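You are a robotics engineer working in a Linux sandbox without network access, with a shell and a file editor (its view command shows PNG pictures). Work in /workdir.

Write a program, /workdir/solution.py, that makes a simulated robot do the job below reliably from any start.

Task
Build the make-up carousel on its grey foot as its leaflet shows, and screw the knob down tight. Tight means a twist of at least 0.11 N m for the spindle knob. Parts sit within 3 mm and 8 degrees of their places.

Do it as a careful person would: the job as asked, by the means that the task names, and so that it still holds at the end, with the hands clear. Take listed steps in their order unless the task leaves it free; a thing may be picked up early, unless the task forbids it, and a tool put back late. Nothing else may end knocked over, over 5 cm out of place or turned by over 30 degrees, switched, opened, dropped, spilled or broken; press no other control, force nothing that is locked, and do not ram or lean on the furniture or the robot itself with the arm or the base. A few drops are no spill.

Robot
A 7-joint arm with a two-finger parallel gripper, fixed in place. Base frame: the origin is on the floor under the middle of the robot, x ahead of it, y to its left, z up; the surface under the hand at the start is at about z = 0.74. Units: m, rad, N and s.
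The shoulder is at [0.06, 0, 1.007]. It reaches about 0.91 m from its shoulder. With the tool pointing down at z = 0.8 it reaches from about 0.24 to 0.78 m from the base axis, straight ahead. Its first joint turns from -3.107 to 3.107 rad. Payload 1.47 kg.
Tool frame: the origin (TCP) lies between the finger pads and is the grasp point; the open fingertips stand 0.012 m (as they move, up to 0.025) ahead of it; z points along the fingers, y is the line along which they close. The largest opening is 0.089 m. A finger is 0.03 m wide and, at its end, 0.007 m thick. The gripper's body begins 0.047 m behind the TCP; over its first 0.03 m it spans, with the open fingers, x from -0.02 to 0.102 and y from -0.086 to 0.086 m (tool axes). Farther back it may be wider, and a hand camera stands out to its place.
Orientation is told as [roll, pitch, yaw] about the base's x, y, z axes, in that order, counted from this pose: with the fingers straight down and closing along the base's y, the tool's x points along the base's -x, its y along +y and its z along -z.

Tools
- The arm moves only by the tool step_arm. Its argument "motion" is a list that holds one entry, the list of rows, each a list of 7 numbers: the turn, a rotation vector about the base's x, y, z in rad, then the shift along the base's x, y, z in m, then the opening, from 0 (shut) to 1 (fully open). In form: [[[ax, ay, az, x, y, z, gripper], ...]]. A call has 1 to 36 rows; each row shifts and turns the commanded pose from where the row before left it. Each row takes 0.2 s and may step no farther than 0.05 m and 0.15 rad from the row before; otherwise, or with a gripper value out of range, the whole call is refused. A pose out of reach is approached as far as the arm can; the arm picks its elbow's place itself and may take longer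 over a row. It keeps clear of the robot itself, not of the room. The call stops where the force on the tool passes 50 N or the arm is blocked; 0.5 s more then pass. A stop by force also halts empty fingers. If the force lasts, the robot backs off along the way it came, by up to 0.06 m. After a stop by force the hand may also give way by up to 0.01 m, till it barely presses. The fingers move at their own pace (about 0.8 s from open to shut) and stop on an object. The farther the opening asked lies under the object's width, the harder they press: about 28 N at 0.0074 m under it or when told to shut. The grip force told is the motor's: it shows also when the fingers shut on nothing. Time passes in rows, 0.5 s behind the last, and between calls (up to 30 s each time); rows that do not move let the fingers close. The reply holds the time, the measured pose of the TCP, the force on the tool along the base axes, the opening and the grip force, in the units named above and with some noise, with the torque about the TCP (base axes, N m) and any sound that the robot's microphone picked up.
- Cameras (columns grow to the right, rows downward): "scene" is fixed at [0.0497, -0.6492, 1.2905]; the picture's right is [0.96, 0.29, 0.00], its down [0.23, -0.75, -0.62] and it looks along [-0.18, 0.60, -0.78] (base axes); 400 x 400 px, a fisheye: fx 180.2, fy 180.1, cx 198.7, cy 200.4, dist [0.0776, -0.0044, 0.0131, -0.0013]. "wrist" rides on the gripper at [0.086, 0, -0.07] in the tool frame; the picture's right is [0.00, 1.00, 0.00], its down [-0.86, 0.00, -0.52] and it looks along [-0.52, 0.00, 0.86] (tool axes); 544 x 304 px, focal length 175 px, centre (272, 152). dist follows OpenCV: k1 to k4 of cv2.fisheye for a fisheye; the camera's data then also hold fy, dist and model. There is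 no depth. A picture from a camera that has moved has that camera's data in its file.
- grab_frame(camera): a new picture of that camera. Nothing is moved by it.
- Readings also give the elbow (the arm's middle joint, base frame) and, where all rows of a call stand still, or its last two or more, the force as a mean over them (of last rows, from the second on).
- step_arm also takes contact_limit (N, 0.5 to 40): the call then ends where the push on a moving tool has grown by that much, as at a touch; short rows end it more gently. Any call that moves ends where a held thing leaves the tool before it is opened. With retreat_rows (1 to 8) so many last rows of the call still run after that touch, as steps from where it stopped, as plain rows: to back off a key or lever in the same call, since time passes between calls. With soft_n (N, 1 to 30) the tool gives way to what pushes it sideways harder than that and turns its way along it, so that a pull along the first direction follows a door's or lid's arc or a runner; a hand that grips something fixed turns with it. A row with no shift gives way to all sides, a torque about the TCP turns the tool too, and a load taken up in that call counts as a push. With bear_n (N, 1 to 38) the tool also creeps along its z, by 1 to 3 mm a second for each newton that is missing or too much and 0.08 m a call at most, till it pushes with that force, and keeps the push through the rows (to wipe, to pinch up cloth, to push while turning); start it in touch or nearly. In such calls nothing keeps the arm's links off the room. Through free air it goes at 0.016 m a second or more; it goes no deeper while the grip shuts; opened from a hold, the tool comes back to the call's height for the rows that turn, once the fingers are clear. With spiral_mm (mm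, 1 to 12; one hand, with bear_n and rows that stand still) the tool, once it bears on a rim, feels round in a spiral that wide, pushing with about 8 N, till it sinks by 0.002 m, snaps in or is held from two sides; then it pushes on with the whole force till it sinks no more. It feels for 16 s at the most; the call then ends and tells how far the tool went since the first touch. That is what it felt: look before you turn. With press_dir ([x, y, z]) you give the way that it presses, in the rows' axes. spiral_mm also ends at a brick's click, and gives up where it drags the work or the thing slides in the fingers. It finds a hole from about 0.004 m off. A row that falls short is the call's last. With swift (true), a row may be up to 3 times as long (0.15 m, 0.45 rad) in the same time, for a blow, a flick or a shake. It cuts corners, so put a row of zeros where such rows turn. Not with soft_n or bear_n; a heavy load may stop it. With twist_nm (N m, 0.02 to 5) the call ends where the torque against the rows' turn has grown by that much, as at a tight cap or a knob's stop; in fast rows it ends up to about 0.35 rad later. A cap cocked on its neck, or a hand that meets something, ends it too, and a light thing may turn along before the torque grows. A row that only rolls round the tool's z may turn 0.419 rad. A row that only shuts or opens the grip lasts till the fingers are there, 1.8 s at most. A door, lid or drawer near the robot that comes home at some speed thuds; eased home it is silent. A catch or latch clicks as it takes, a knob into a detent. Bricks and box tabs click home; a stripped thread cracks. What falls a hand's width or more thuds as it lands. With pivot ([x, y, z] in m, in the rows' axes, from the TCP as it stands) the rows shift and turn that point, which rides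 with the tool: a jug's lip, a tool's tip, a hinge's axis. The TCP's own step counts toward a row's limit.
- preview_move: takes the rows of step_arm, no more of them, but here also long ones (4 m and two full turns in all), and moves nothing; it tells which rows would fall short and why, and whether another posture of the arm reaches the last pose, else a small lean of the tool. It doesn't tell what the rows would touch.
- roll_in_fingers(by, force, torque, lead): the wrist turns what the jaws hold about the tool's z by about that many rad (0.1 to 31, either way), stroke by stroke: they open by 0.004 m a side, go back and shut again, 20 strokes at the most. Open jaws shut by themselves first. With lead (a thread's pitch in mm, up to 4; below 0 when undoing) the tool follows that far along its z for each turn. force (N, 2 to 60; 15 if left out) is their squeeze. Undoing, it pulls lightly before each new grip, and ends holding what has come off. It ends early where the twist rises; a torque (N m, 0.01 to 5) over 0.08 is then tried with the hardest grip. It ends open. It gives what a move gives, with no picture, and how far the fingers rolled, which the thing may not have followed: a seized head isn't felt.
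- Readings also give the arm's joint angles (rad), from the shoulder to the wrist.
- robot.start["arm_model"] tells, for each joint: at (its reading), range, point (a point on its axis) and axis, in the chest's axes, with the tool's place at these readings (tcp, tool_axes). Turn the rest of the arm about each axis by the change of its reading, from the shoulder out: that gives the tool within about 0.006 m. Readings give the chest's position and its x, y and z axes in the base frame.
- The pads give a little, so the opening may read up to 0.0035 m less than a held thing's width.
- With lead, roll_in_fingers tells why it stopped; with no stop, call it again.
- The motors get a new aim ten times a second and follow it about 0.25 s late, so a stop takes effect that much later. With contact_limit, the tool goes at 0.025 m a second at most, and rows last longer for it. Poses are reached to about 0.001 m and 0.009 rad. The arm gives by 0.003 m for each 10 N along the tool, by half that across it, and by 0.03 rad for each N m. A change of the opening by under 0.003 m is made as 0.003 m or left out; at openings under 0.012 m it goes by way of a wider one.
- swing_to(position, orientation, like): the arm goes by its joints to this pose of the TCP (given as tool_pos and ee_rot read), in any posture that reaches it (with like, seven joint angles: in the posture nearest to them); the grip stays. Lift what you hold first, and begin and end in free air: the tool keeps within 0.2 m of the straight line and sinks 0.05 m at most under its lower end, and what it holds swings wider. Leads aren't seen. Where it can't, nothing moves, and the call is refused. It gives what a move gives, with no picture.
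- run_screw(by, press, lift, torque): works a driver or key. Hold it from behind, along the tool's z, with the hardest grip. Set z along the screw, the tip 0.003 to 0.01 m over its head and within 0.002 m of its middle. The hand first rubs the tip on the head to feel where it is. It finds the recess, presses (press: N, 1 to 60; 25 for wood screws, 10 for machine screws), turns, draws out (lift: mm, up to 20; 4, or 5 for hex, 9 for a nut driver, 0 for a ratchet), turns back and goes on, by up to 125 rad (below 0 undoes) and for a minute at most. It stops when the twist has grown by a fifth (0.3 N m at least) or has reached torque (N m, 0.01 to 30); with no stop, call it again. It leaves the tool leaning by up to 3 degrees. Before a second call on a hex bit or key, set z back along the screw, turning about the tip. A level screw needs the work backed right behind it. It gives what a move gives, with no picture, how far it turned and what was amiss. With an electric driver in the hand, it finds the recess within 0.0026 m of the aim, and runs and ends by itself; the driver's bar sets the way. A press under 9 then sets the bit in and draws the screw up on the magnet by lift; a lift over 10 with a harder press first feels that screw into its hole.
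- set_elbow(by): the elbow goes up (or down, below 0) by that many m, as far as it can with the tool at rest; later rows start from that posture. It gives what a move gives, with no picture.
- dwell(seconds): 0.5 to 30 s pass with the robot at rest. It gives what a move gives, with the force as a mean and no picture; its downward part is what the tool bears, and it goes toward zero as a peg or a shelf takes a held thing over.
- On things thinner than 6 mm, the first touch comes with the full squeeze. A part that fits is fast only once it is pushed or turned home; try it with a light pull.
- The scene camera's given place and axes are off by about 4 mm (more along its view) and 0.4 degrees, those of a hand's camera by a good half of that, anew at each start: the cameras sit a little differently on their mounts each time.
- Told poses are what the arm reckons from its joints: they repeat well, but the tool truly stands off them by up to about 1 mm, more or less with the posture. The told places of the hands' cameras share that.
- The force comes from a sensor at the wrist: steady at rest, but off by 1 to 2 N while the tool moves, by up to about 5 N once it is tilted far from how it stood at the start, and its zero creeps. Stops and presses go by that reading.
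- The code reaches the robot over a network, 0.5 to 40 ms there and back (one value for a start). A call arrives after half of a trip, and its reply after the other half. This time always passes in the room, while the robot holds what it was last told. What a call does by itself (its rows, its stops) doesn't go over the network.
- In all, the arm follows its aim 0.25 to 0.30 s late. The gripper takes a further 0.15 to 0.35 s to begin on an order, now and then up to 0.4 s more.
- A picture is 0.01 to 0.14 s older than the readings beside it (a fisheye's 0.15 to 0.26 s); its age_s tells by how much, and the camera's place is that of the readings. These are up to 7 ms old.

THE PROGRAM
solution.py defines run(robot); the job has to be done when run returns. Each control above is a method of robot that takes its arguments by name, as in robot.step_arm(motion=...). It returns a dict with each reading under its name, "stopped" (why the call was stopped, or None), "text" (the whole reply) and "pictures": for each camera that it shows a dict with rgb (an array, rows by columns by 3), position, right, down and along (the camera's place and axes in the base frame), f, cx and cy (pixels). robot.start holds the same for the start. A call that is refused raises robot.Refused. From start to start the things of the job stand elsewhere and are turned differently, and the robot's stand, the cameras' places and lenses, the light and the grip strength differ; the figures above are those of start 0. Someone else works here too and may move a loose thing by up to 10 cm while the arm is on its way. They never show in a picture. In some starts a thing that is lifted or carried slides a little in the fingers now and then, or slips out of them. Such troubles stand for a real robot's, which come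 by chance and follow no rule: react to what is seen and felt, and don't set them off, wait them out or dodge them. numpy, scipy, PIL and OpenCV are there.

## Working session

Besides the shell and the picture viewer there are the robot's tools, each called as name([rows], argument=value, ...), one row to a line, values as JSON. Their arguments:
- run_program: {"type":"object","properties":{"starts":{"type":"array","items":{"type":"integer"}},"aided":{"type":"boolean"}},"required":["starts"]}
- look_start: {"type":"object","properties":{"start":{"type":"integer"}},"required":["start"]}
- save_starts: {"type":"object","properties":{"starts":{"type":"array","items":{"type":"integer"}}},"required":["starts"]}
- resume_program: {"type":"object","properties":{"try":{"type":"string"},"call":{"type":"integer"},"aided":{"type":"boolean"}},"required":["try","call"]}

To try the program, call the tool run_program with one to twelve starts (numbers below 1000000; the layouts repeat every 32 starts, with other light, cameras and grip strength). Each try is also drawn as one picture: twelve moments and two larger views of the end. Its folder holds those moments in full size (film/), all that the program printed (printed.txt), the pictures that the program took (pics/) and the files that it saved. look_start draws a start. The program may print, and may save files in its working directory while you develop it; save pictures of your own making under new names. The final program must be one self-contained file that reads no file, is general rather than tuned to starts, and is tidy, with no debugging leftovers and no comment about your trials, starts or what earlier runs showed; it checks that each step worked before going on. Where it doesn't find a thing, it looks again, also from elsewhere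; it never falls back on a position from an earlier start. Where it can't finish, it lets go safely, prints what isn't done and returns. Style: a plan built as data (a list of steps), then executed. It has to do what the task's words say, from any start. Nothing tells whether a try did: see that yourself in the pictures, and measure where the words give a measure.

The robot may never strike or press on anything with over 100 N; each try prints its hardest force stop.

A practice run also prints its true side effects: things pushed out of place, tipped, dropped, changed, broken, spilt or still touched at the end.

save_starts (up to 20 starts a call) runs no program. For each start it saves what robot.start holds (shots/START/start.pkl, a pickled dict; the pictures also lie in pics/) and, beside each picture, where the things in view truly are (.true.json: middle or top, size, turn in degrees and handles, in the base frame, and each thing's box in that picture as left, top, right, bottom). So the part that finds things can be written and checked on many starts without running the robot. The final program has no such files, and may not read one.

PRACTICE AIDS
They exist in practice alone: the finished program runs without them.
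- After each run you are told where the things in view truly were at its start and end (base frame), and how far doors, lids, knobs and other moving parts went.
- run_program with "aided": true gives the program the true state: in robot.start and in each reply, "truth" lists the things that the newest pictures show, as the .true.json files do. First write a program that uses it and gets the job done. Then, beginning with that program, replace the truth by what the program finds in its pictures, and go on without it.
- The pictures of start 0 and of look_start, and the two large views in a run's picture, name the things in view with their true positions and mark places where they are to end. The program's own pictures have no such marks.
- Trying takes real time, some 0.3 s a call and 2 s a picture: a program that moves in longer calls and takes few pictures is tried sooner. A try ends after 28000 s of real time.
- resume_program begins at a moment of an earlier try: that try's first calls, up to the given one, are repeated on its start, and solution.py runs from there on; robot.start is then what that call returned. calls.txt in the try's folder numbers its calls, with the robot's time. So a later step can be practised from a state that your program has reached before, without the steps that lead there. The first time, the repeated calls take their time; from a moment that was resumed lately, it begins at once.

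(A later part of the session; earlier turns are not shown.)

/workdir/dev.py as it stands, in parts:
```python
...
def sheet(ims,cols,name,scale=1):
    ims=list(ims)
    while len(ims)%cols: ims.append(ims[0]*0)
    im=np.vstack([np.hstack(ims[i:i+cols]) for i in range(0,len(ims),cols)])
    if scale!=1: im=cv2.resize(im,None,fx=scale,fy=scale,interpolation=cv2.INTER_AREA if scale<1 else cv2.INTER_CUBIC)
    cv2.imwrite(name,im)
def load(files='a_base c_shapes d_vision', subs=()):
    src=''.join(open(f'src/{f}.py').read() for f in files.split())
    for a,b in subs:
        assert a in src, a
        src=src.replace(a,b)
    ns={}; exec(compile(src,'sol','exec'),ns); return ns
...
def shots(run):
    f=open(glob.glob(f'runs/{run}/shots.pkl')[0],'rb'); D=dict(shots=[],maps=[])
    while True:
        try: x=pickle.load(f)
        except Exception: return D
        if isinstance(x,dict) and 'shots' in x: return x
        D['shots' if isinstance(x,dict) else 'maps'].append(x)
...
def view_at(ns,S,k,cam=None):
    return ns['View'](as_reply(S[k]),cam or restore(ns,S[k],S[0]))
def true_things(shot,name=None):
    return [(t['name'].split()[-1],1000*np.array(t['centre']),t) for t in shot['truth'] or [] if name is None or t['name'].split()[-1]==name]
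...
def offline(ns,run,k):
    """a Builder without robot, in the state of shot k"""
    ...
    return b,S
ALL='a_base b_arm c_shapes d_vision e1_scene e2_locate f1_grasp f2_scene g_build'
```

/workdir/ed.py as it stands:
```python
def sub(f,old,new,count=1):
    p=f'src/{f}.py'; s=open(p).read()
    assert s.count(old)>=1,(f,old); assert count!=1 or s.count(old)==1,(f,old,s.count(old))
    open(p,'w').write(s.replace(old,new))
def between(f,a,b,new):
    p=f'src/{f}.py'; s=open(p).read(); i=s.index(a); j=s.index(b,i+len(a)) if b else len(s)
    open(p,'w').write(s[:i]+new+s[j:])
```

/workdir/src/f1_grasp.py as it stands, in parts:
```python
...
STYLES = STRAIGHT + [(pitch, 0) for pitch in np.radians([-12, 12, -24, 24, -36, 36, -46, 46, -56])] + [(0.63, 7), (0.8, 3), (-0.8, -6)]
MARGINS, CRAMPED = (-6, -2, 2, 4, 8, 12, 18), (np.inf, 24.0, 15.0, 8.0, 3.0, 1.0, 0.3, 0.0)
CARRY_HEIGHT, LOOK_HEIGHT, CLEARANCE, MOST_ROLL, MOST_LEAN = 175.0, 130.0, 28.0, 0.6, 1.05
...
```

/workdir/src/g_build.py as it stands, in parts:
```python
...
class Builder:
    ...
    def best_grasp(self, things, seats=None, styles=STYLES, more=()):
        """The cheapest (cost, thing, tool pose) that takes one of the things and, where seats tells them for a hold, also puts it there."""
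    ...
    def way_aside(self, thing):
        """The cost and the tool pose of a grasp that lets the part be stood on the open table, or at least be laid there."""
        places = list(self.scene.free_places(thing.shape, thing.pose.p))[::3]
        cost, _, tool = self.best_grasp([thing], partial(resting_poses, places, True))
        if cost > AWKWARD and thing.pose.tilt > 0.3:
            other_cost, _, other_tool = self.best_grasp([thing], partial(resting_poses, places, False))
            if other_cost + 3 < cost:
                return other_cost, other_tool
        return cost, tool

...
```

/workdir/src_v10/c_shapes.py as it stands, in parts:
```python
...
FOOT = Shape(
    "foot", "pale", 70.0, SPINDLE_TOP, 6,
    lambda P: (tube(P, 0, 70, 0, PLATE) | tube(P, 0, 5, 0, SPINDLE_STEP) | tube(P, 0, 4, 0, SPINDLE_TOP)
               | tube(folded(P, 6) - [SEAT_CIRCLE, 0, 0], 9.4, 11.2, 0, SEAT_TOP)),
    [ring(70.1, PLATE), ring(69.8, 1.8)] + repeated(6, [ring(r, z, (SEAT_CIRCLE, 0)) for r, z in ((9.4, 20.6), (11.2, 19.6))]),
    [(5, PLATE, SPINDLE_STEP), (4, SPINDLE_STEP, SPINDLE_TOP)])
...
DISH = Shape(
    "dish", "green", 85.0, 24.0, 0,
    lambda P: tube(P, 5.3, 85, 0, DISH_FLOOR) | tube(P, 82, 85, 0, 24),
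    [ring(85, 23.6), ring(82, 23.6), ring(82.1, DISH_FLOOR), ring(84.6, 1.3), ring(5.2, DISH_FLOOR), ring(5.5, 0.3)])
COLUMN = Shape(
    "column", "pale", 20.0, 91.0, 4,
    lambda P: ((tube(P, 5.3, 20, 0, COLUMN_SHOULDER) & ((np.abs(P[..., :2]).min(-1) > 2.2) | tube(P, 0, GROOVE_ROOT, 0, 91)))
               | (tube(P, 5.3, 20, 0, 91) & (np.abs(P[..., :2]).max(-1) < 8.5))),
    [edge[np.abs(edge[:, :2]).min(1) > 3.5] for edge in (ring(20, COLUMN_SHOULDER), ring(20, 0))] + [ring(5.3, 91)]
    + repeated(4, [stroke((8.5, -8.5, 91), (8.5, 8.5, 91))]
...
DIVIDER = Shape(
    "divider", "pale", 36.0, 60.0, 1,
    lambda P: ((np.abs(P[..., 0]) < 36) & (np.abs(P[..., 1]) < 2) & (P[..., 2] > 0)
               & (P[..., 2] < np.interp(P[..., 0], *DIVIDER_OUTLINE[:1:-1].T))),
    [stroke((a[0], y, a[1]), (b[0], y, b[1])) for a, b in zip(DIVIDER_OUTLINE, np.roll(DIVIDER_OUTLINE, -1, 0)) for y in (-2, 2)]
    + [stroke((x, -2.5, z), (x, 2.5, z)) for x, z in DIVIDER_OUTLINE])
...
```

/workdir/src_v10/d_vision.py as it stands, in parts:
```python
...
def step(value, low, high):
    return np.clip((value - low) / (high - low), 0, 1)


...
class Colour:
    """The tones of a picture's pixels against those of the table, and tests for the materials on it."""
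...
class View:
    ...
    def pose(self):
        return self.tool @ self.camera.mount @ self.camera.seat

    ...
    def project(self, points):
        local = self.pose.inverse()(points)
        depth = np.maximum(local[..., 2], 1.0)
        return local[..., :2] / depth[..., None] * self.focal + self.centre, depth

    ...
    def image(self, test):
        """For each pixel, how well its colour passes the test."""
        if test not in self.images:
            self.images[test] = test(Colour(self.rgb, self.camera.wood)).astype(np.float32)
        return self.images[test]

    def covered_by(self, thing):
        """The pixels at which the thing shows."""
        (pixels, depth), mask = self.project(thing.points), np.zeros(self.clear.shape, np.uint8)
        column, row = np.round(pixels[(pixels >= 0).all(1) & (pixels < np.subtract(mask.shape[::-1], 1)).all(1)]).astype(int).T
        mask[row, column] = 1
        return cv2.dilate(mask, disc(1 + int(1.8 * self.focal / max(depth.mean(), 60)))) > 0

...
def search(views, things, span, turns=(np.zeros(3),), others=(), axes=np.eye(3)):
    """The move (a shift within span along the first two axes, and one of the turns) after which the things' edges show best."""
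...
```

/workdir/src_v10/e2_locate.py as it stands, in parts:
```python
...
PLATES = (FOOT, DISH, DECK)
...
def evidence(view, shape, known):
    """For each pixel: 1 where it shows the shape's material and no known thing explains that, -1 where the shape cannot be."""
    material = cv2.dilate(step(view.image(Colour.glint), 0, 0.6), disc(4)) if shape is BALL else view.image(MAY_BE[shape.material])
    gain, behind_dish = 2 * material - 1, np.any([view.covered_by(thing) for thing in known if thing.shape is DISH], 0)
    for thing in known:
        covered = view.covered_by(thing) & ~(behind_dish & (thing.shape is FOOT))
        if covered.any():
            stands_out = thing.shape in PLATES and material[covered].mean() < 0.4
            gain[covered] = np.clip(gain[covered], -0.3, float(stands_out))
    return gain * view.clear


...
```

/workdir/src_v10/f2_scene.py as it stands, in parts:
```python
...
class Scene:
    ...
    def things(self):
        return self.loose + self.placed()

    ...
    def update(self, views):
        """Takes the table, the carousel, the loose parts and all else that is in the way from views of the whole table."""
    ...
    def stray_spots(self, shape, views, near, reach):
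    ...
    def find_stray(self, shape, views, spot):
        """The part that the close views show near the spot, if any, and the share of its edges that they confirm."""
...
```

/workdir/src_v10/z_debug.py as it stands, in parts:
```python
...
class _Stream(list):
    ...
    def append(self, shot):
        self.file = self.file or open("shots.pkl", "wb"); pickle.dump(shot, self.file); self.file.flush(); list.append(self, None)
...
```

View /workdir/v/a.png

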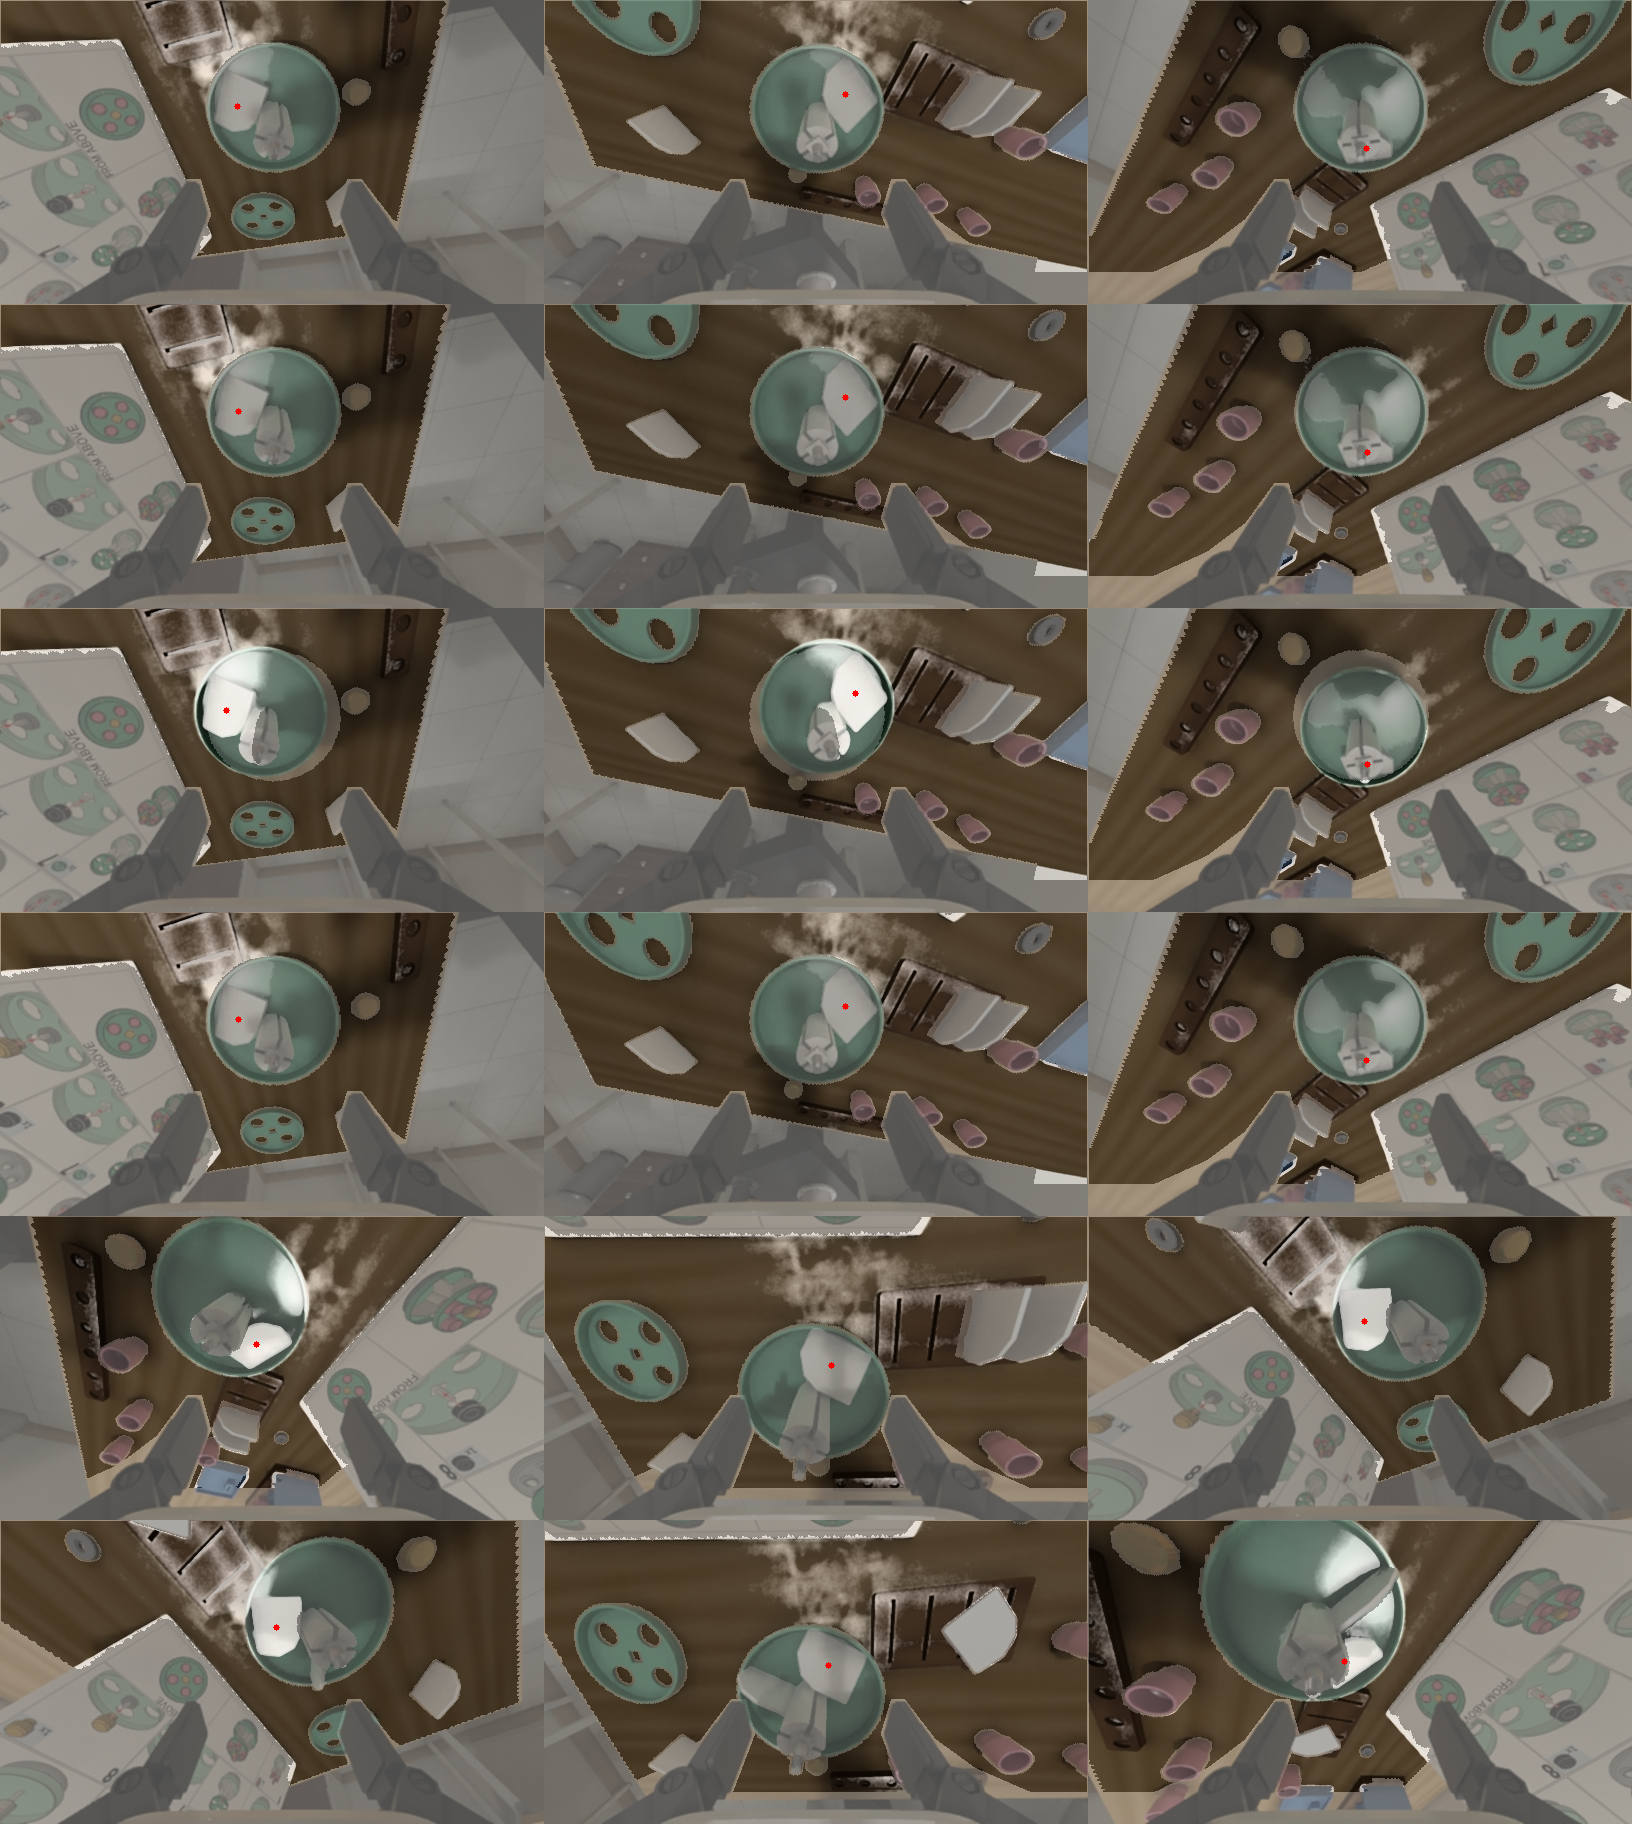

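```bash
cd /workdir && cat > t74.py <<'E'
import dev,sys,numpy as np
ns=dev.load(dev.ALL); globals().update({k:v for k,v in ns.items() if not k.startswith('__')})
np.set_printoptions(suppress=True,precision=2,linewidth=200)
ims=[]
for k in (108,151):
    b,S=dev.offline(ns,'057_start365',k); s=b.scene
    for j in (k-2,k-1,k):
        v=dev.view_at(ns,S,j,b.camera); m=v.image(Colour.pale); g=v.image(Colour.greenish)
        dish=[t for t in s.things() if t.shape is DISH][0]; col=[t for t in s.things() if t.shape is COLUMN][0]
        c=v.covered_by(dish); o=c&~v.covered_by(col); c3=Colour(v.rgb,v.camera.wood)
        print(j,m[c].mean(),m[o].mean(),(m*(1-g))[o].mean())
        ims.append(np.hstack([cv2.cvtColor(np.uint8(255*x[20:200,180:370]),cv2.COLOR_GRAY2BGR) for x in (m,m*(1-g),step(c3.red+0.75*c3.blue,-0.3,-0.1)*m)]+[v.rgb[20:200,180:370,::-1]]))
dev.sheet(ims,2,'v/a.png')
E
python t74.py
```

```text
106 0.4290916 0.34695137 0.28193963
107 0.40415663 0.31366727 0.24185446
108 0.49760017 0.41275856 0.19069967
149 0.43602952 0.35379988 0.28704888
150 0.40891403 0.31835234 0.2453604
151 0.51135737 0.42937163 0.19258216
```

View /workdir/v/a.png

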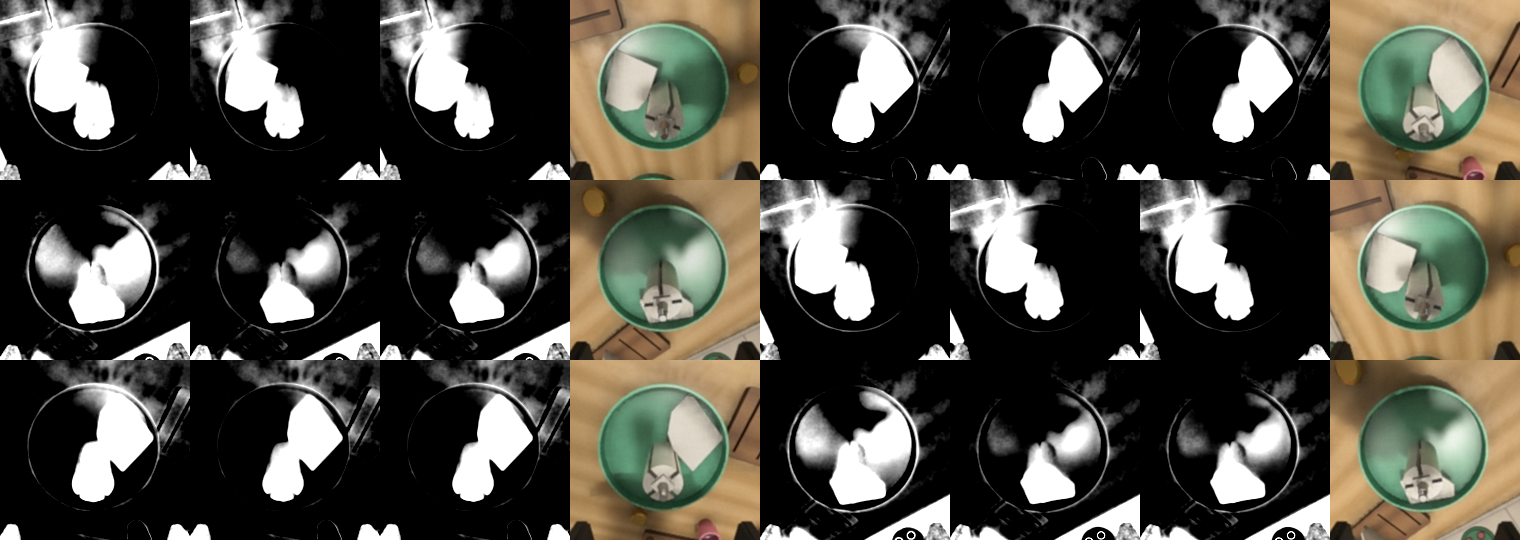

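```bash
cd /workdir && ls -la data; head -30 t66.py t67.py t68.py t69.py | cut -c1-260
```

```text
total 1252684
drwxr-xr-x  2 agent agent      4096 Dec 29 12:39 .
drwxr-xr-x 20 agent agent      4096 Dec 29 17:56 ..
-rw-r--r--  1 agent agent     65051 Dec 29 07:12 ballres.pkl
-rw-r--r--  1 agent agent  20590425 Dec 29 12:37 cal_042_start225.pkl
-rw-r--r--  1 agent agent  20594865 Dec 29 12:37 cal_042_start226.pkl
-rw-r--r--  1 agent agent  15562212 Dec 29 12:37 cal_042_start227.pkl
-rw-r--r--  1 agent agent  15058787 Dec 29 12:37 cal_042_start228.pkl
-rw-r--r--  1 agent agent  15058742 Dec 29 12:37 cal_042_start231.pkl
-rw-r--r--  1 agent agent  15058751 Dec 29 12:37 cal_042_start233.pkl
-rw-r--r--  1 agent agent  15058929 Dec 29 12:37 cal_042_start236.pkl
-rw-r--r--  1 agent agent  15058894 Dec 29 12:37 cal_042_start238.pkl
-rw-r--r--  1 agent agent  15562160 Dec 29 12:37 cal_042_start246.pkl
-rw-r--r--  1 agent agent  15562160 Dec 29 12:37 cal_042_start249.pkl
-rw-r--r--  1 agent agent  15058757 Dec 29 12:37 cal_042_start251.pkl
-rw-r--r--  1 agent agent  15562178 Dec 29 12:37 cal_042_start255.pkl
-rw-r--r--  1 agent agent  17072070 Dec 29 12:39 cal_045_start226.pkl
-rw-r--r--  1 agent agent  20594239 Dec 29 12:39 cal_045_start256.pkl
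-rw-r--r--  1 agent agent  15562041 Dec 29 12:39 cal_046_start320.pkl
-rw-r--r--  1 agent agent  21093322 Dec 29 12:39 cal_046_start321.pkl
-rw-r--r--  1 agent agent  16065367 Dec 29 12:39 cal_046_start322.pkl
-rw-r--r--  1 agent agent  15058609 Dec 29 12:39 cal_046_start323.pkl
-rw-r--r--  1 agent agent  15058598 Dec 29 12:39 cal_046_start324.pkl
-rw-r--r--  1 agent agent  15058896 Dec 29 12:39 cal_046_start325.pkl
-rw-r--r--  1 agent agent  15058737 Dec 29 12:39 cal_046_start326.pkl
-rw-r--r--  1 agent agent  15057039 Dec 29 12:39 cal_046_start327.pkl
-rw-r--r--  1 agent agent  15058740 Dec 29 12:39 cal_046_start328.pkl
-rw-r--r--  1 agent agent  15561297 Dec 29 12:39 cal_046_start329.pkl
-rw-r--r--  1 agent agent  15562143 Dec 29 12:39 cal_046_start330.pkl
-rw-r--r--  1 agent agent  16568556 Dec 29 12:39 cal_046_start331.pkl
-rw-r--r--  1 agent agent  12039524 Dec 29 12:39 cal_047_start332.pkl
-rw-r--r--  1 agent agent  15058914 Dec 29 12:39 cal_047_start333.pkl
-rw-r--r--  1 agent agent  15058633 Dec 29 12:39 cal_047_start334.pkl
-rw-r--r--  1 agent agent  15058888 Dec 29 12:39 cal_047_start335.pkl
-rw-r--r--  1 agent agent  15058586 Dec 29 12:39 cal_047_start336.pkl
-rw-r--r--  1 agent agent  15058902 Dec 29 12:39 cal_047_start337.pkl
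-rw-r--r--  1 agent agent  15057468 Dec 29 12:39 cal_047_start338.pkl
-rw-r--r--  1 agent agent  16065401 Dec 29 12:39 cal_047_start339.pkl
-rw-r--r--  1 agent agent  15058592 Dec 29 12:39 cal_047_start340.pkl
-rw-r--r--  1 agent agent  15058889 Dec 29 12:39 cal_047_start341.pkl
-rw-r--r--  1 agent agent  16064382 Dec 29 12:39 cal_047_start342.pkl
-rw-r--r--  1 agent agent  14052747 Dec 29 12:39 cal_047_start343.pkl
-rw-r--r--  1 agent agent    351818 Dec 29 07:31 joints.pkl
-rw-r--r--  1 agent agent 222349096 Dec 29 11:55 picks.pkl
-rw-r--r--  1 agent agent      1333 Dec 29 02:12 seats.pkl
-rw-r--r--  1 agent agent      1160 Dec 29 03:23 seats2.pkl
-rw-r--r--  1 agent agent 108757568 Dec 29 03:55 surveys.pkl
-rw-r--r--  1 agent agent   7566001 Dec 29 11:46 sv_031_start0.pkl
-rw-r--r--  1 agent agent   7565930 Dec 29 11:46 sv_031_start10.pkl
-rw-r--r--  1 agent agent   7565995 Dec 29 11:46 sv_031_start11.pkl
-rw-r--r--  1 agent agent   7566070 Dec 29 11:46 sv_031_start2.pkl
-rw-r--r--  1 agent agent   7565871 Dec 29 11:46 sv_031_start4.pkl
-rw-r--r--  1 agent agent   7565999 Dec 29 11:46 sv_031_start5.pkl
-rw-r--r--  1 agent agent   7565999 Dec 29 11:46 sv_031_start6.pkl
-rw-r--r--  1 agent agent   7565949 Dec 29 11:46 sv_031_start7.pkl
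-rw-r--r--  1 agent agent   7565997 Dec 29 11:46 sv_031_start8.pkl
-rw-r--r--  1 agent agent   7565997 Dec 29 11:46 sv_031_start9.pkl
-rw-r--r--  1 agent agent   7565830 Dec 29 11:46 sv_037_start1.pkl
-rw-r--r--  1 agent agent   7565936 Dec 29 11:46 sv_037_start14.pkl
-rw-r--r--  1 agent agent   7566072 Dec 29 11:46 sv_037_start2.pkl
-rw-r--r--  1 agent agent   7565997 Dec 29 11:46 sv_037_start22.pkl
-rw-r--r--  1 agent agent   7565999 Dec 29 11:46 sv_037_start27.pkl
-rw-r--r--  1 agent agent   7565997 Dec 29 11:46 sv_037_start31.pkl
-rw-r--r--  1 agent agent   7565949 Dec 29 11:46 sv_037_start7.pkl
-rw-r--r--  1 agent agent   7565997 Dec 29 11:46 sv_037_start9.pkl
-rw-r--r--  1 agent agent   7565935 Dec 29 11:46 sv_039_start3.pkl
-rw-r--r--  1 agent agent   7566002 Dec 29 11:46 sv_039_start9.pkl
-rw-r--r--  1 agent agent   7565832 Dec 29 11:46 sv_042_start225.pkl
-rw-r--r--  1 agent agent   7566003 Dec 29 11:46 sv_042_start226.pkl
-rw-r--r--  1 agent agent   7565932 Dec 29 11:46 sv_042_start227.pkl
-rw-r--r--  1 agent agent   7565997 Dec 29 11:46 sv_042_start228.pkl
-rw-r--r--  1 agent agent   7565995 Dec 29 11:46 sv_042_start231.pkl
-rw-r--r--  1 agent agent   7566001 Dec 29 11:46 sv_042_start233.pkl
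-rw-r--r--  1 agent agent   7565997 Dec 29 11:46 sv_042_start236.pkl
-rw-r--r--  1 agent agent   7566007 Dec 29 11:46 sv_042_start238.pkl
-rw-r--r--  1 agent agent   7565999 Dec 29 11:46 sv_042_start246.pkl
-rw-r--r--  1 agent agent   7565930 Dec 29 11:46 sv_042_start249.pkl
-rw-r--r--  1 agent agent   7566001 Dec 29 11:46 sv_042_start251.pkl
-rw-r--r--  1 agent agent   7565995 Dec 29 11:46 sv_042_start255.pkl
-rw-r--r--  1 agent agent   7566003 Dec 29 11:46 sv_045_start226.pkl
-rw-r--r--  1 agent agent   7566157 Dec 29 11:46 sv_045_start256.pkl
-rw-r--r--  1 agent agent   7566157 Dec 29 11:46 sv_046_start320.pkl
-rw-r--r--  1 agent agent   7565908 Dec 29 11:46 sv_046_start321.pkl
-rw-r--r--  1 agent agent   7566005 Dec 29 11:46 sv_046_start322.pkl
-rw-r--r--  1 agent agent   7566001 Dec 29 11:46 sv_046_start323.pkl
-rw-r--r--  1 agent agent   7565997 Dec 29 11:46 sv_046_start324.pkl
-rw-r--r--  1 agent agent   7566001 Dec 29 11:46 sv_046_start325.pkl
-rw-r--r--  1 agent agent   7565997 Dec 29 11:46 sv_046_start326.pkl
-rw-r--r--  1 agent agent   7565823 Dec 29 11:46 sv_046_start327.pkl
-rw-r--r--  1 agent agent   7565997 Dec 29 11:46 sv_046_start328.pkl
-rw-r--r--  1 agent agent   7566075 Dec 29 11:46 sv_046_start329.pkl
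-rw-r--r--  1 agent agent   7565930 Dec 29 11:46 sv_046_start330.pkl
-rw-r--r--  1 agent agent   7565997 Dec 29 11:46 sv_046_start331.pkl
-rw-r--r--  1 agent agent   2001082 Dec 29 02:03 tones.pkl
-rw-r--r--  1 agent agent      3790 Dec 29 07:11 triples.pkl
-rw-r--r--  1 agent agent      4150 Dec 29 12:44 true_seats.pkl
==> t66.py <==
import dev,sys,glob,numpy as np,pickle,time,re
ns=dev.load(dev.ALL); globals().update({k:v for k,v in ns.items() if not k.startswith('__')})
for run,k in [('050_start359',226),('050_start359',266),('050_start359',194),('042_start226',158),('047_start332',130)]:
    S=dev.shots(run)['shots']; ks=[j for j in range(len(S)) if 'survey' in S[j]['tag']]
    e=[j for j in ks if j+1 not in ks or (ks.index(j)+1)%11==0]; k=min(e,key=lambda j:abs(j-k))
    b,S=dev.offline(ns,run,k+1); s=b.scene
    V=[dev.view_at(ns,S,j,b.camera) for j in range(k-10,k+1)]
    T={tuple(c.round(-1)):(c,t) for j in range(k-10,k+1) for n,c,t in dev.true_things(S[j],'divider')}
    print(run,k,[(c.tolist(),t['tilt']) for c,t in T.values()])
    t0=time.time(); grid=Grid(s.carousel.p,700,2.5)
    sc=s.unclaimed(grid,top_edges(grid,V,0).max(0)*s.on_table(grid)*(s.fixtures[s.grid.cells(grid.places)]<30),DIVIDER)
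    for _ in range(4):
        p=grid.best(sc); print('   ',p.round(),round(sc.max(),2),end=''); sc[grid.distances(p)<50]=0
    print(time.time()-t0,[x.round() for x in islice(s.stray_spots(DIVIDER,V,s.carousel.p,700),3)])

==> t67.py <==
import dev,sys,glob,numpy as np,pickle,time,re
ns=dev.load(dev.ALL); globals().update({k:v for k,v in ns.items() if not k.startswith('__')})
for f in sorted(glob.glob(f'runs/{sys.argv[1]}/shots.pkl')):
    run=f[5:-10]; D=dev.shots(run); S=D['shots']; old=dev.shots; dev.shots=lambda r:D
    ks=[j for j in range(len(S)) if 'survey' in S[j]['tag']][:11]
    b,S=dev.offline(ns,run,ks[-1]+1); s=b.scene; dev.shots=old
    V=[dev.view_at(ns,S,j,b.camera) for j in ks]
    grid=Grid(s.carousel.p,720,2.5); sc,yaws=likeness(grid,V,DIVIDER,s.on_table(grid))
    allowed=(cv2.erode(s.ground,disc(6))<200)[s.grid.cells(grid.places)]*(grid.distances(SHOULDER)<930)
    tr=[t for t in s.loose if t.shape is DIVIDER]
    ts=[sc[grid.distances(t.middle)<25].max() for t in tr]; tsup=[s.fitted(t,nearest(V,t.pose.p,4),4)[1] for t in tr]
    free=s.unclaimed(grid,sc*allowed,DIVIDER); p=grid.best(free)
    th=Thing(DIVIDER,standing(p,yaws.flat[free.argmax()],745)); sup=s.fitted(th,nearest(V,th.pose.p,4),9,(0,-.1,.1))[1]
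    print(run[9:],f'true {min(ts):.2f} sup {min(tsup):.2f} | false {free.max():.2f} sup {sup:.2f} d {apart(p,SHOULDER):.0f}')

==> t68.py <==
import dev,sys,numpy as np
ns=dev.load(dev.ALL,[('        if cost < np.inf:\n            arm.jaws = 0.0','        return cost, tool, way, drags\n        if cost < np.inf:\n            arm.jaws = 0.0')]); globals().update({k:v for k,v in ns.items() if not k.startswith('__')})
b,S=dev.offline(ns,'050_start360',290); s=b.scene; b.arm=None
th=Thing(COLLAR,standing([368,581.4])); s.adopt(th)
c,tool,way,drags=b.draw_out(th); print(c,tool.p,np.pi-tool.tilt,way,drags, apart(tool([0,0,24]),s.carousel.p))
room=s.room(th); u=unit(way)
for off in (13.7,18.5):
    out=[]
    for tool in fingertips_on(np.r_[(th.middle+off*u)[:2],750]):
        P=tool(hand_points(0.0)); cells=room.grid.cells(P); bad=room.widened[0][cells]>=P[:,2]-TABLE
        out.append((bad.sum(),np.pi-tool.tilt,P[bad][:,2].min(initial=999),P[bad][:,2].max(initial=0),room.cost(tool,hand_points(0.0),940)))
    print(off,np.round(sorted(out)[:4],1))
print(apart(th.middle,SHOULDER))

==> t69.py <==
import dev,sys,glob,numpy as np,pickle,time,re
ns=dev.load(dev.ALL); globals().update({k:v for k,v in ns.items() if not k.startswith('__')})
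N={s.name:s for s in KIT}
for f in sorted(glob.glob(f'runs/{sys.argv[1]}/shots.pkl')):
    run=f[5:-10]; R=[]
    for l in open(f'runs/{run}/log.txt'):
        m=re.search(r'#(\d+).* stray (\w+) \[([^]]*)\] r\[([^]]*)\] ([01]\.\d\d)',l)
        if m and m[2]!='ball' and 0.165<float(m[5])<0.31: R.append((m,l))
    if not R: continue
    S=dev.shots(run)['shots']; seen=[]
    for m,l in R:
        k=int(m[1]); th=Thing(N[m[2]],Pose(np.array(m[3].split(),float),turn(np.array(m[4].split(','),float))))
        if any(apart(th.middle,x)<25 for x in seen): continue
        seen.append(th.middle)
        V=[dev.view_at(ns,S,j) for j in (k-2,k-1,k) if 'seek' in S[j]['tag']]
        sh=[x for x in (v.share(th,MAY_BE[th.shape.material]) for v in V) if x is not None]
        e=re.search(r'err \[([^]]*)\] mytilt (\d+).* tilt (\d+)',l)
        print(f'{m[2]:8s}{m[5]} share {np.mean(sh or [0]):.2f} low {th.heights[0]-740:.0f}', e and f'err {np.linalg.norm(np.array(e[1].split(),float)):.0f} {e[2]}/{e[3]}',run[:3]+run[9:],k)
```

```bash
cd /workdir && python - <<'E'
from ed import *
between('e2_locate','    gain, behind_dish = 2','    return gain * view.clear','''    covers = [(thing.shape, view.covered_by(thing)) for thing in known]
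    behind_dish = np.any([covered for other, covered in covers if other is DISH], 0)
    behind_part = np.any([covered for other, covered in covers if other not in PLATES], 0)
    if shape.material == "pale":
        material = material * (1 - behind_dish * view.image(Colour.greenish))
    gain = 2 * material - 1
    for other, covered in covers:
        covered = covered & ~behind_part & ~(behind_dish & (other is FOOT)) if other in PLATES else covered
        if covered.any():
            stands_out = other in PLATES and material[covered].mean() < 0.5
            gain[covered] = np.clip(gain[covered], -0.3, float(stands_out))
''')
sub('f1_grasp','MARGINS, CRAMPED =','''LEANING = [(pitch, slide) for pitch in (-0.42, -0.21, 0.21, 0.42) for slide in (-11, -5, 5, 11)]  # more ways, for a divider that leans
MARGINS, CRAMPED =''')
sub('g_build','''        cost, _, tool = self.best_grasp([thing], partial(resting_poses, places, True))
''','''        styles = STYLES + LEANING * (thing.shape is DIVIDER and thing.pose.tilt > 0.3)
        cost, _, tool = self.best_grasp([thing], partial(resting_poses, places, True), styles)
''')
sub('g_build','partial(resting_poses, places, False))','partial(resting_poses, places, False), styles)')
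E
python t70.py
cat > t75.py <<'E'
import dev,sys,glob,numpy as np,re,os
from multiprocessing import Pool
def job(f):
    run=f[5:-8]; out=[]
    L=[re.search(r'#(\d+).* stray (\w+) ',l) for l in open(f)]; L=[(int(m[1]),m[2]) for m in L if m and m[2]!='ball']
    if not L or not os.path.exists(f'runs/{run}/shots.pkl'): return out
    D=dev.shots(run); dev.shots=lambda r:D; S=D['shots']; n=0
    new=dev.load(dev.ALL); old=dev.load(' '.join('../src_v10/'+x for x in dev.ALL.split()))
    for k,name in L:
        if k>=len(S) or not all('seek' in S[j]['tag'] for j in (k-2,k-1,k)): continue
        st=S[k]['state']; c0=st['carousel'][0]
        if not any(x[0]=='dish' for x in st['built']): continue
        try: b,_=dev.offline(new,run,k)
        except Exception: continue
        T=[(c,t) for j in (k-2,k-1,k) for _,c,t in dev.true_things(S[j],name) if np.hypot(*(c-c0)[:2])<100 and not any(x.shape.name==name and np.linalg.norm(x.middle-c)<10 for x in b.scene.things())]
        if not T or np.hypot(*(1000*np.array(S[k]['reply']['tool_pos'])-T[0][0])[:2])>90: continue
        c,t=T[0]; line=f'{run} {k} {name} tilt {t["tilt"]}:'
        for ns in (old,new):
            b,_=dev.offline(ns,run,k); s=b.scene; V=[dev.view_at(ns,S,j,b.camera) for j in (k-2,k-1,k)]; shape=ns[name.upper()]
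            from itertools import islice
            spots=list(islice(s.stray_spots(shape,V,np.r_[c0[:2],760],170),3)); d=[np.linalg.norm(x-c) for x in spots]
            th,sup=s.find_stray(shape,V,spots[np.argmin(d)] if d and min(d)<40 else c+[8,-8,5])
            line+=f' | spot {min(d,default=999):.0f} err {np.linalg.norm(th.middle-c):.0f} tilt {np.degrees(th.pose.tilt):.0f} sup {sup:.2f}'
        out.append(line); n+=1
        if n>=3: break
    return out
if __name__=='__main__':
    with Pool(4,maxtasksperchild=1) as p:
        for o in p.imap(job,sorted(glob.glob('runs/0[45]*/log.txt'))):
            for l in o: print(l,flush=True)
E
nproc; free -g | head -2; timeout 560 python t75.py
```

```text
108 [array([488., 555., 770.]), array([374., 524., 778.]), array([398., 472., 743.])]
    [371.5 511.8 786.4] 65.7872878406097 0.4528157845259352
125 [array([485., 555., 770.]), array([374., 524., 778.]), array([398., 472., 743.])]
    [371.6 511.6 786.2] 65.96756328073971 0.44238499232700895
134 [array([485., 555., 770.]), array([390., 508., 793.]), array([394., 564., 743.])]
    [386.4 515.8 785.4] 68.46537387920402 0.28250885556283856
151 [array([386., 528., 783.]), array([410., 476., 743.]), array([326., 556., 743.])]
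    [386.4 515.7 786.3] 65.70452224496363 0.4487542309208379
154 [array([390., 520., 773.]), array([426., 476., 743.]), array([366., 468., 743.])]
    [386.3 515.5 785.6] 67.25496102594116 0.5641292561153401
207 [array([390., 528., 778.]), array([366., 476., 743.]), array([426., 484., 743.])]
    [386.2 515.7 785.8] 66.95305725503086 0.5764871551876977
2
               total        used        free      shared  buff/cache   available
Mem:               3           0           3           0           0           3
041_start6 195 divider tilt 90: | spot 11 err 1 tilt 90 sup 0.67 | spot 6 err 1 tilt 90 sup 0.67
041_start6 215 divider tilt 90: | spot 11 err 10 tilt 80 sup 0.25 | spot 6 err 1 tilt 90 sup 0.61
041_start6 449 collar tilt 0: | spot 9 err 0 tilt 0 sup 0.48 | spot 9 err 0 tilt 0 sup 0.48
042_start226 360 divider tilt 0: | spot 51 err 1 tilt 0 sup 0.43 | spot 109 err 1 tilt 0 sup 0.43
042_start226 363 divider tilt 0: | spot 14 err 1 tilt 0 sup 0.51 | spot 131 err 28 tilt 0 sup 0.28
045_start226 187 knob tilt 90: | spot 9 err 3 tilt 86 sup 0.40 | spot 9 err 3 tilt 86 sup 0.40
045_start226 190 knob tilt 90: | spot 9 err 4 tilt 73 sup 0.29 | spot 9 err 4 tilt 73 sup 0.29
045_start226 207 knob tilt 90: | spot 9 err 2 tilt 88 sup 0.40 | spot 9 err 2 tilt 88 sup 0.40
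046_start322 99 deck tilt 13: | spot 51 err 1 tilt 13 sup 0.64 | spot 51 err 1 tilt 13 sup 0.64
046_start329 104 divider tilt 23: | spot 218 err 1 tilt 22 sup 0.51 | spot 218 err 1 tilt 22 sup 0.51
047_start339 124 collar tilt 13: | spot 85 err 1 tilt 12 sup 0.50 | spot 85 err 1 tilt 12 sup 0.50
047_start339 127 collar tilt 13: | spot 5 err 1 tilt 12 sup 0.47 | spot 5 err 1 tilt 12 sup 0.47
047_start339 130 collar tilt 13: | spot 115 err 1 tilt 13 sup 0.49 | spot 115 err 1 tilt 13 sup 0.49
048_start344 109 divider tilt 22: | spot 999 err 3 tilt 15 sup 0.32 | spot 17 err 16 tilt 73 sup 0.20
050_start356 147 divider tilt 68: | spot 17 err 1 tilt 69 sup 0.64 | spot 26 err 1 tilt 69 sup 0.64
050_start356 164 divider tilt 65: | spot 15 err 1 tilt 66 sup 0.62 | spot 13 err 1 tilt 66 sup 0.61
050_start356 181 divider tilt 65: | spot 15 err 1 tilt 66 sup 0.59 | spot 13 err 1 tilt 66 sup 0.60
050_start357 253 column tilt 0: | spot 19 err 0 tilt 0 sup 0.57 | spot 26 err 20 tilt 36 sup 0.26
050_start359 363 knob tilt 90: | spot 46 err 15 tilt 97 sup 0.18 | spot 46 err 15 tilt 97 sup 0.18
050_start359 386 knob tilt 90: | spot 42 err 18 tilt 93 sup 0.15 | spot 42 err 18 tilt 93 sup 0.15
050_start359 389 knob tilt 90: | spot 62 err 20 tilt 167 sup 0.16 | spot 62 err 20 tilt 167 sup 0.16
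050_start360 290 collar tilt 0: | spot 4 err 0 tilt 0 sup 0.56 | spot 4 err 0 tilt 0 sup 0.56
050_start360 313 collar tilt 0: | spot 5 err 1 tilt 0 sup 0.57 | spot 5 err 1 tilt 0 sup 0.57
050_start360 339 collar tilt 0: | spot 5 err 3 tilt 15 sup 0.62 | spot 5 err 3 tilt 15 sup 0.62
057_start365 131 divider tilt 66: | spot 13 err 1 tilt 67 sup 0.61 | spot 10 err 1 tilt 67 sup 0.61
057_start365 137 divider tilt 66: | spot 185 err 32 tilt 0 sup 0.14 | spot 13 err 1 tilt 67 sup 0.53
057_start365 154 divider tilt 66: | spot 10 err 1 tilt 67 sup 0.56 | spot 10 err 1 tilt 67 sup 0.56
```

```bash
cd /workdir && cat > t76.py <<'E'
import dev,numpy as np,cv2
from itertools import islice
A='material = material * (1 - behind_dish * view.image(Colour.greenish))'
NS=[dev.load(dev.ALL,[(A,A.replace('behind_dish *',f'{w} * behind_dish *'))]) for w in (0,0.5,1)]
ims=[]
for run,k,name in [('042_start226',360,'divider'),('042_start226',363,'divider'),('048_start344',109,'divider'),('050_start357',253,'column'),('041_start6',215,'divider'),('057_start365',137,'divider'),('057_start365',108,'divider'),('057_start365',151,'divider')]:
    D=dev.shots(run); keep=dev.shots; dev.shots=lambda r:D; S=D['shots']; line=f'{run} {k}'
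    for ns in NS:
        b,_=dev.offline(ns,run,k); s=b.scene; c0=s.carousel.p
        c,t=[(c,t) for j in (k-2,k-1,k) for _,c,t in dev.true_things(S[j],name) if np.hypot(*(c-c0)[:2])<100 and not any(x.shape.name==name and np.linalg.norm(x.middle-c)<10 for x in s.things())][0]
        V=[dev.view_at(ns,S,j,b.camera) for j in (k-2,k-1,k)]; shape=ns[name.upper()]
        spots=list(islice(s.stray_spots(shape,V,np.r_[c0[:2],760],170),3)); d=[np.linalg.norm(x-c) for x in spots]
        th,sup=s.find_stray(shape,V,spots[np.argmin(d)] if d and min(d)<40 else c+[8,-8,5])
        line+=f' | spot {min(d,default=999):.0f} err {np.linalg.norm(th.middle-c):.0f} tilt {np.degrees(th.pose.tilt):.0f} sup {sup:.2f}'
    print(line); dev.shots=keep
    if len(ims)<12:
      for v,g in zip(V,s.evidence(V,shape)):
        im=cv2.addWeighted(cv2.cvtColor(np.uint8(127+127*g),cv2.COLOR_GRAY2BGR),0.5,v.rgb[...,::-1].copy(),0.5,0); cv2.circle(im,tuple(np.int32(v.project(c[None])[0][0])),3,(0,0,255),-1); ims.append(im)
dev.sheet(ims,3,'v/a.png',0.8)
E
python t76.py
```

```text
042_start226 360 | spot 7 err 2 tilt 0 sup 0.44 | spot 102 err 1 tilt 0 sup 0.43 | spot 109 err 1 tilt 0 sup 0.43
042_start226 363 | spot 24 err 28 tilt 0 sup 0.28 | spot 12 err 28 tilt 0 sup 0.29 | spot 131 err 28 tilt 0 sup 0.28
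048_start344 109 | spot 13 err 46 tilt 0 sup 0.11 | spot 15 err 17 tilt 76 sup 0.18 | spot 17 err 16 tilt 73 sup 0.20
050_start357 253 | spot 19 err 27 tilt 53 sup 0.16 | spot 26 err 20 tilt 35 sup 0.25 | spot 26 err 20 tilt 36 sup 0.26
041_start6 215 | spot 11 err 1 tilt 90 sup 0.62 | spot 6 err 1 tilt 90 sup 0.62 | spot 6 err 1 tilt 90 sup 0.61
057_start365 137 | spot 18 err 13 tilt 53 sup 0.19 | spot 13 err 1 tilt 113 sup 0.33 | spot 13 err 1 tilt 67 sup 0.53
057_start365 108 | spot 15 err 1 tilt 66 sup 0.45 | spot 17 err 1 tilt 66 sup 0.45 | spot 11 err 1 tilt 66 sup 0.45
057_start365 151 | spot 15 err 1 tilt 66 sup 0.44 | spot 16 err 1 tilt 66 sup 0.46 | spot 16 err 1 tilt 66 sup 0.45
```

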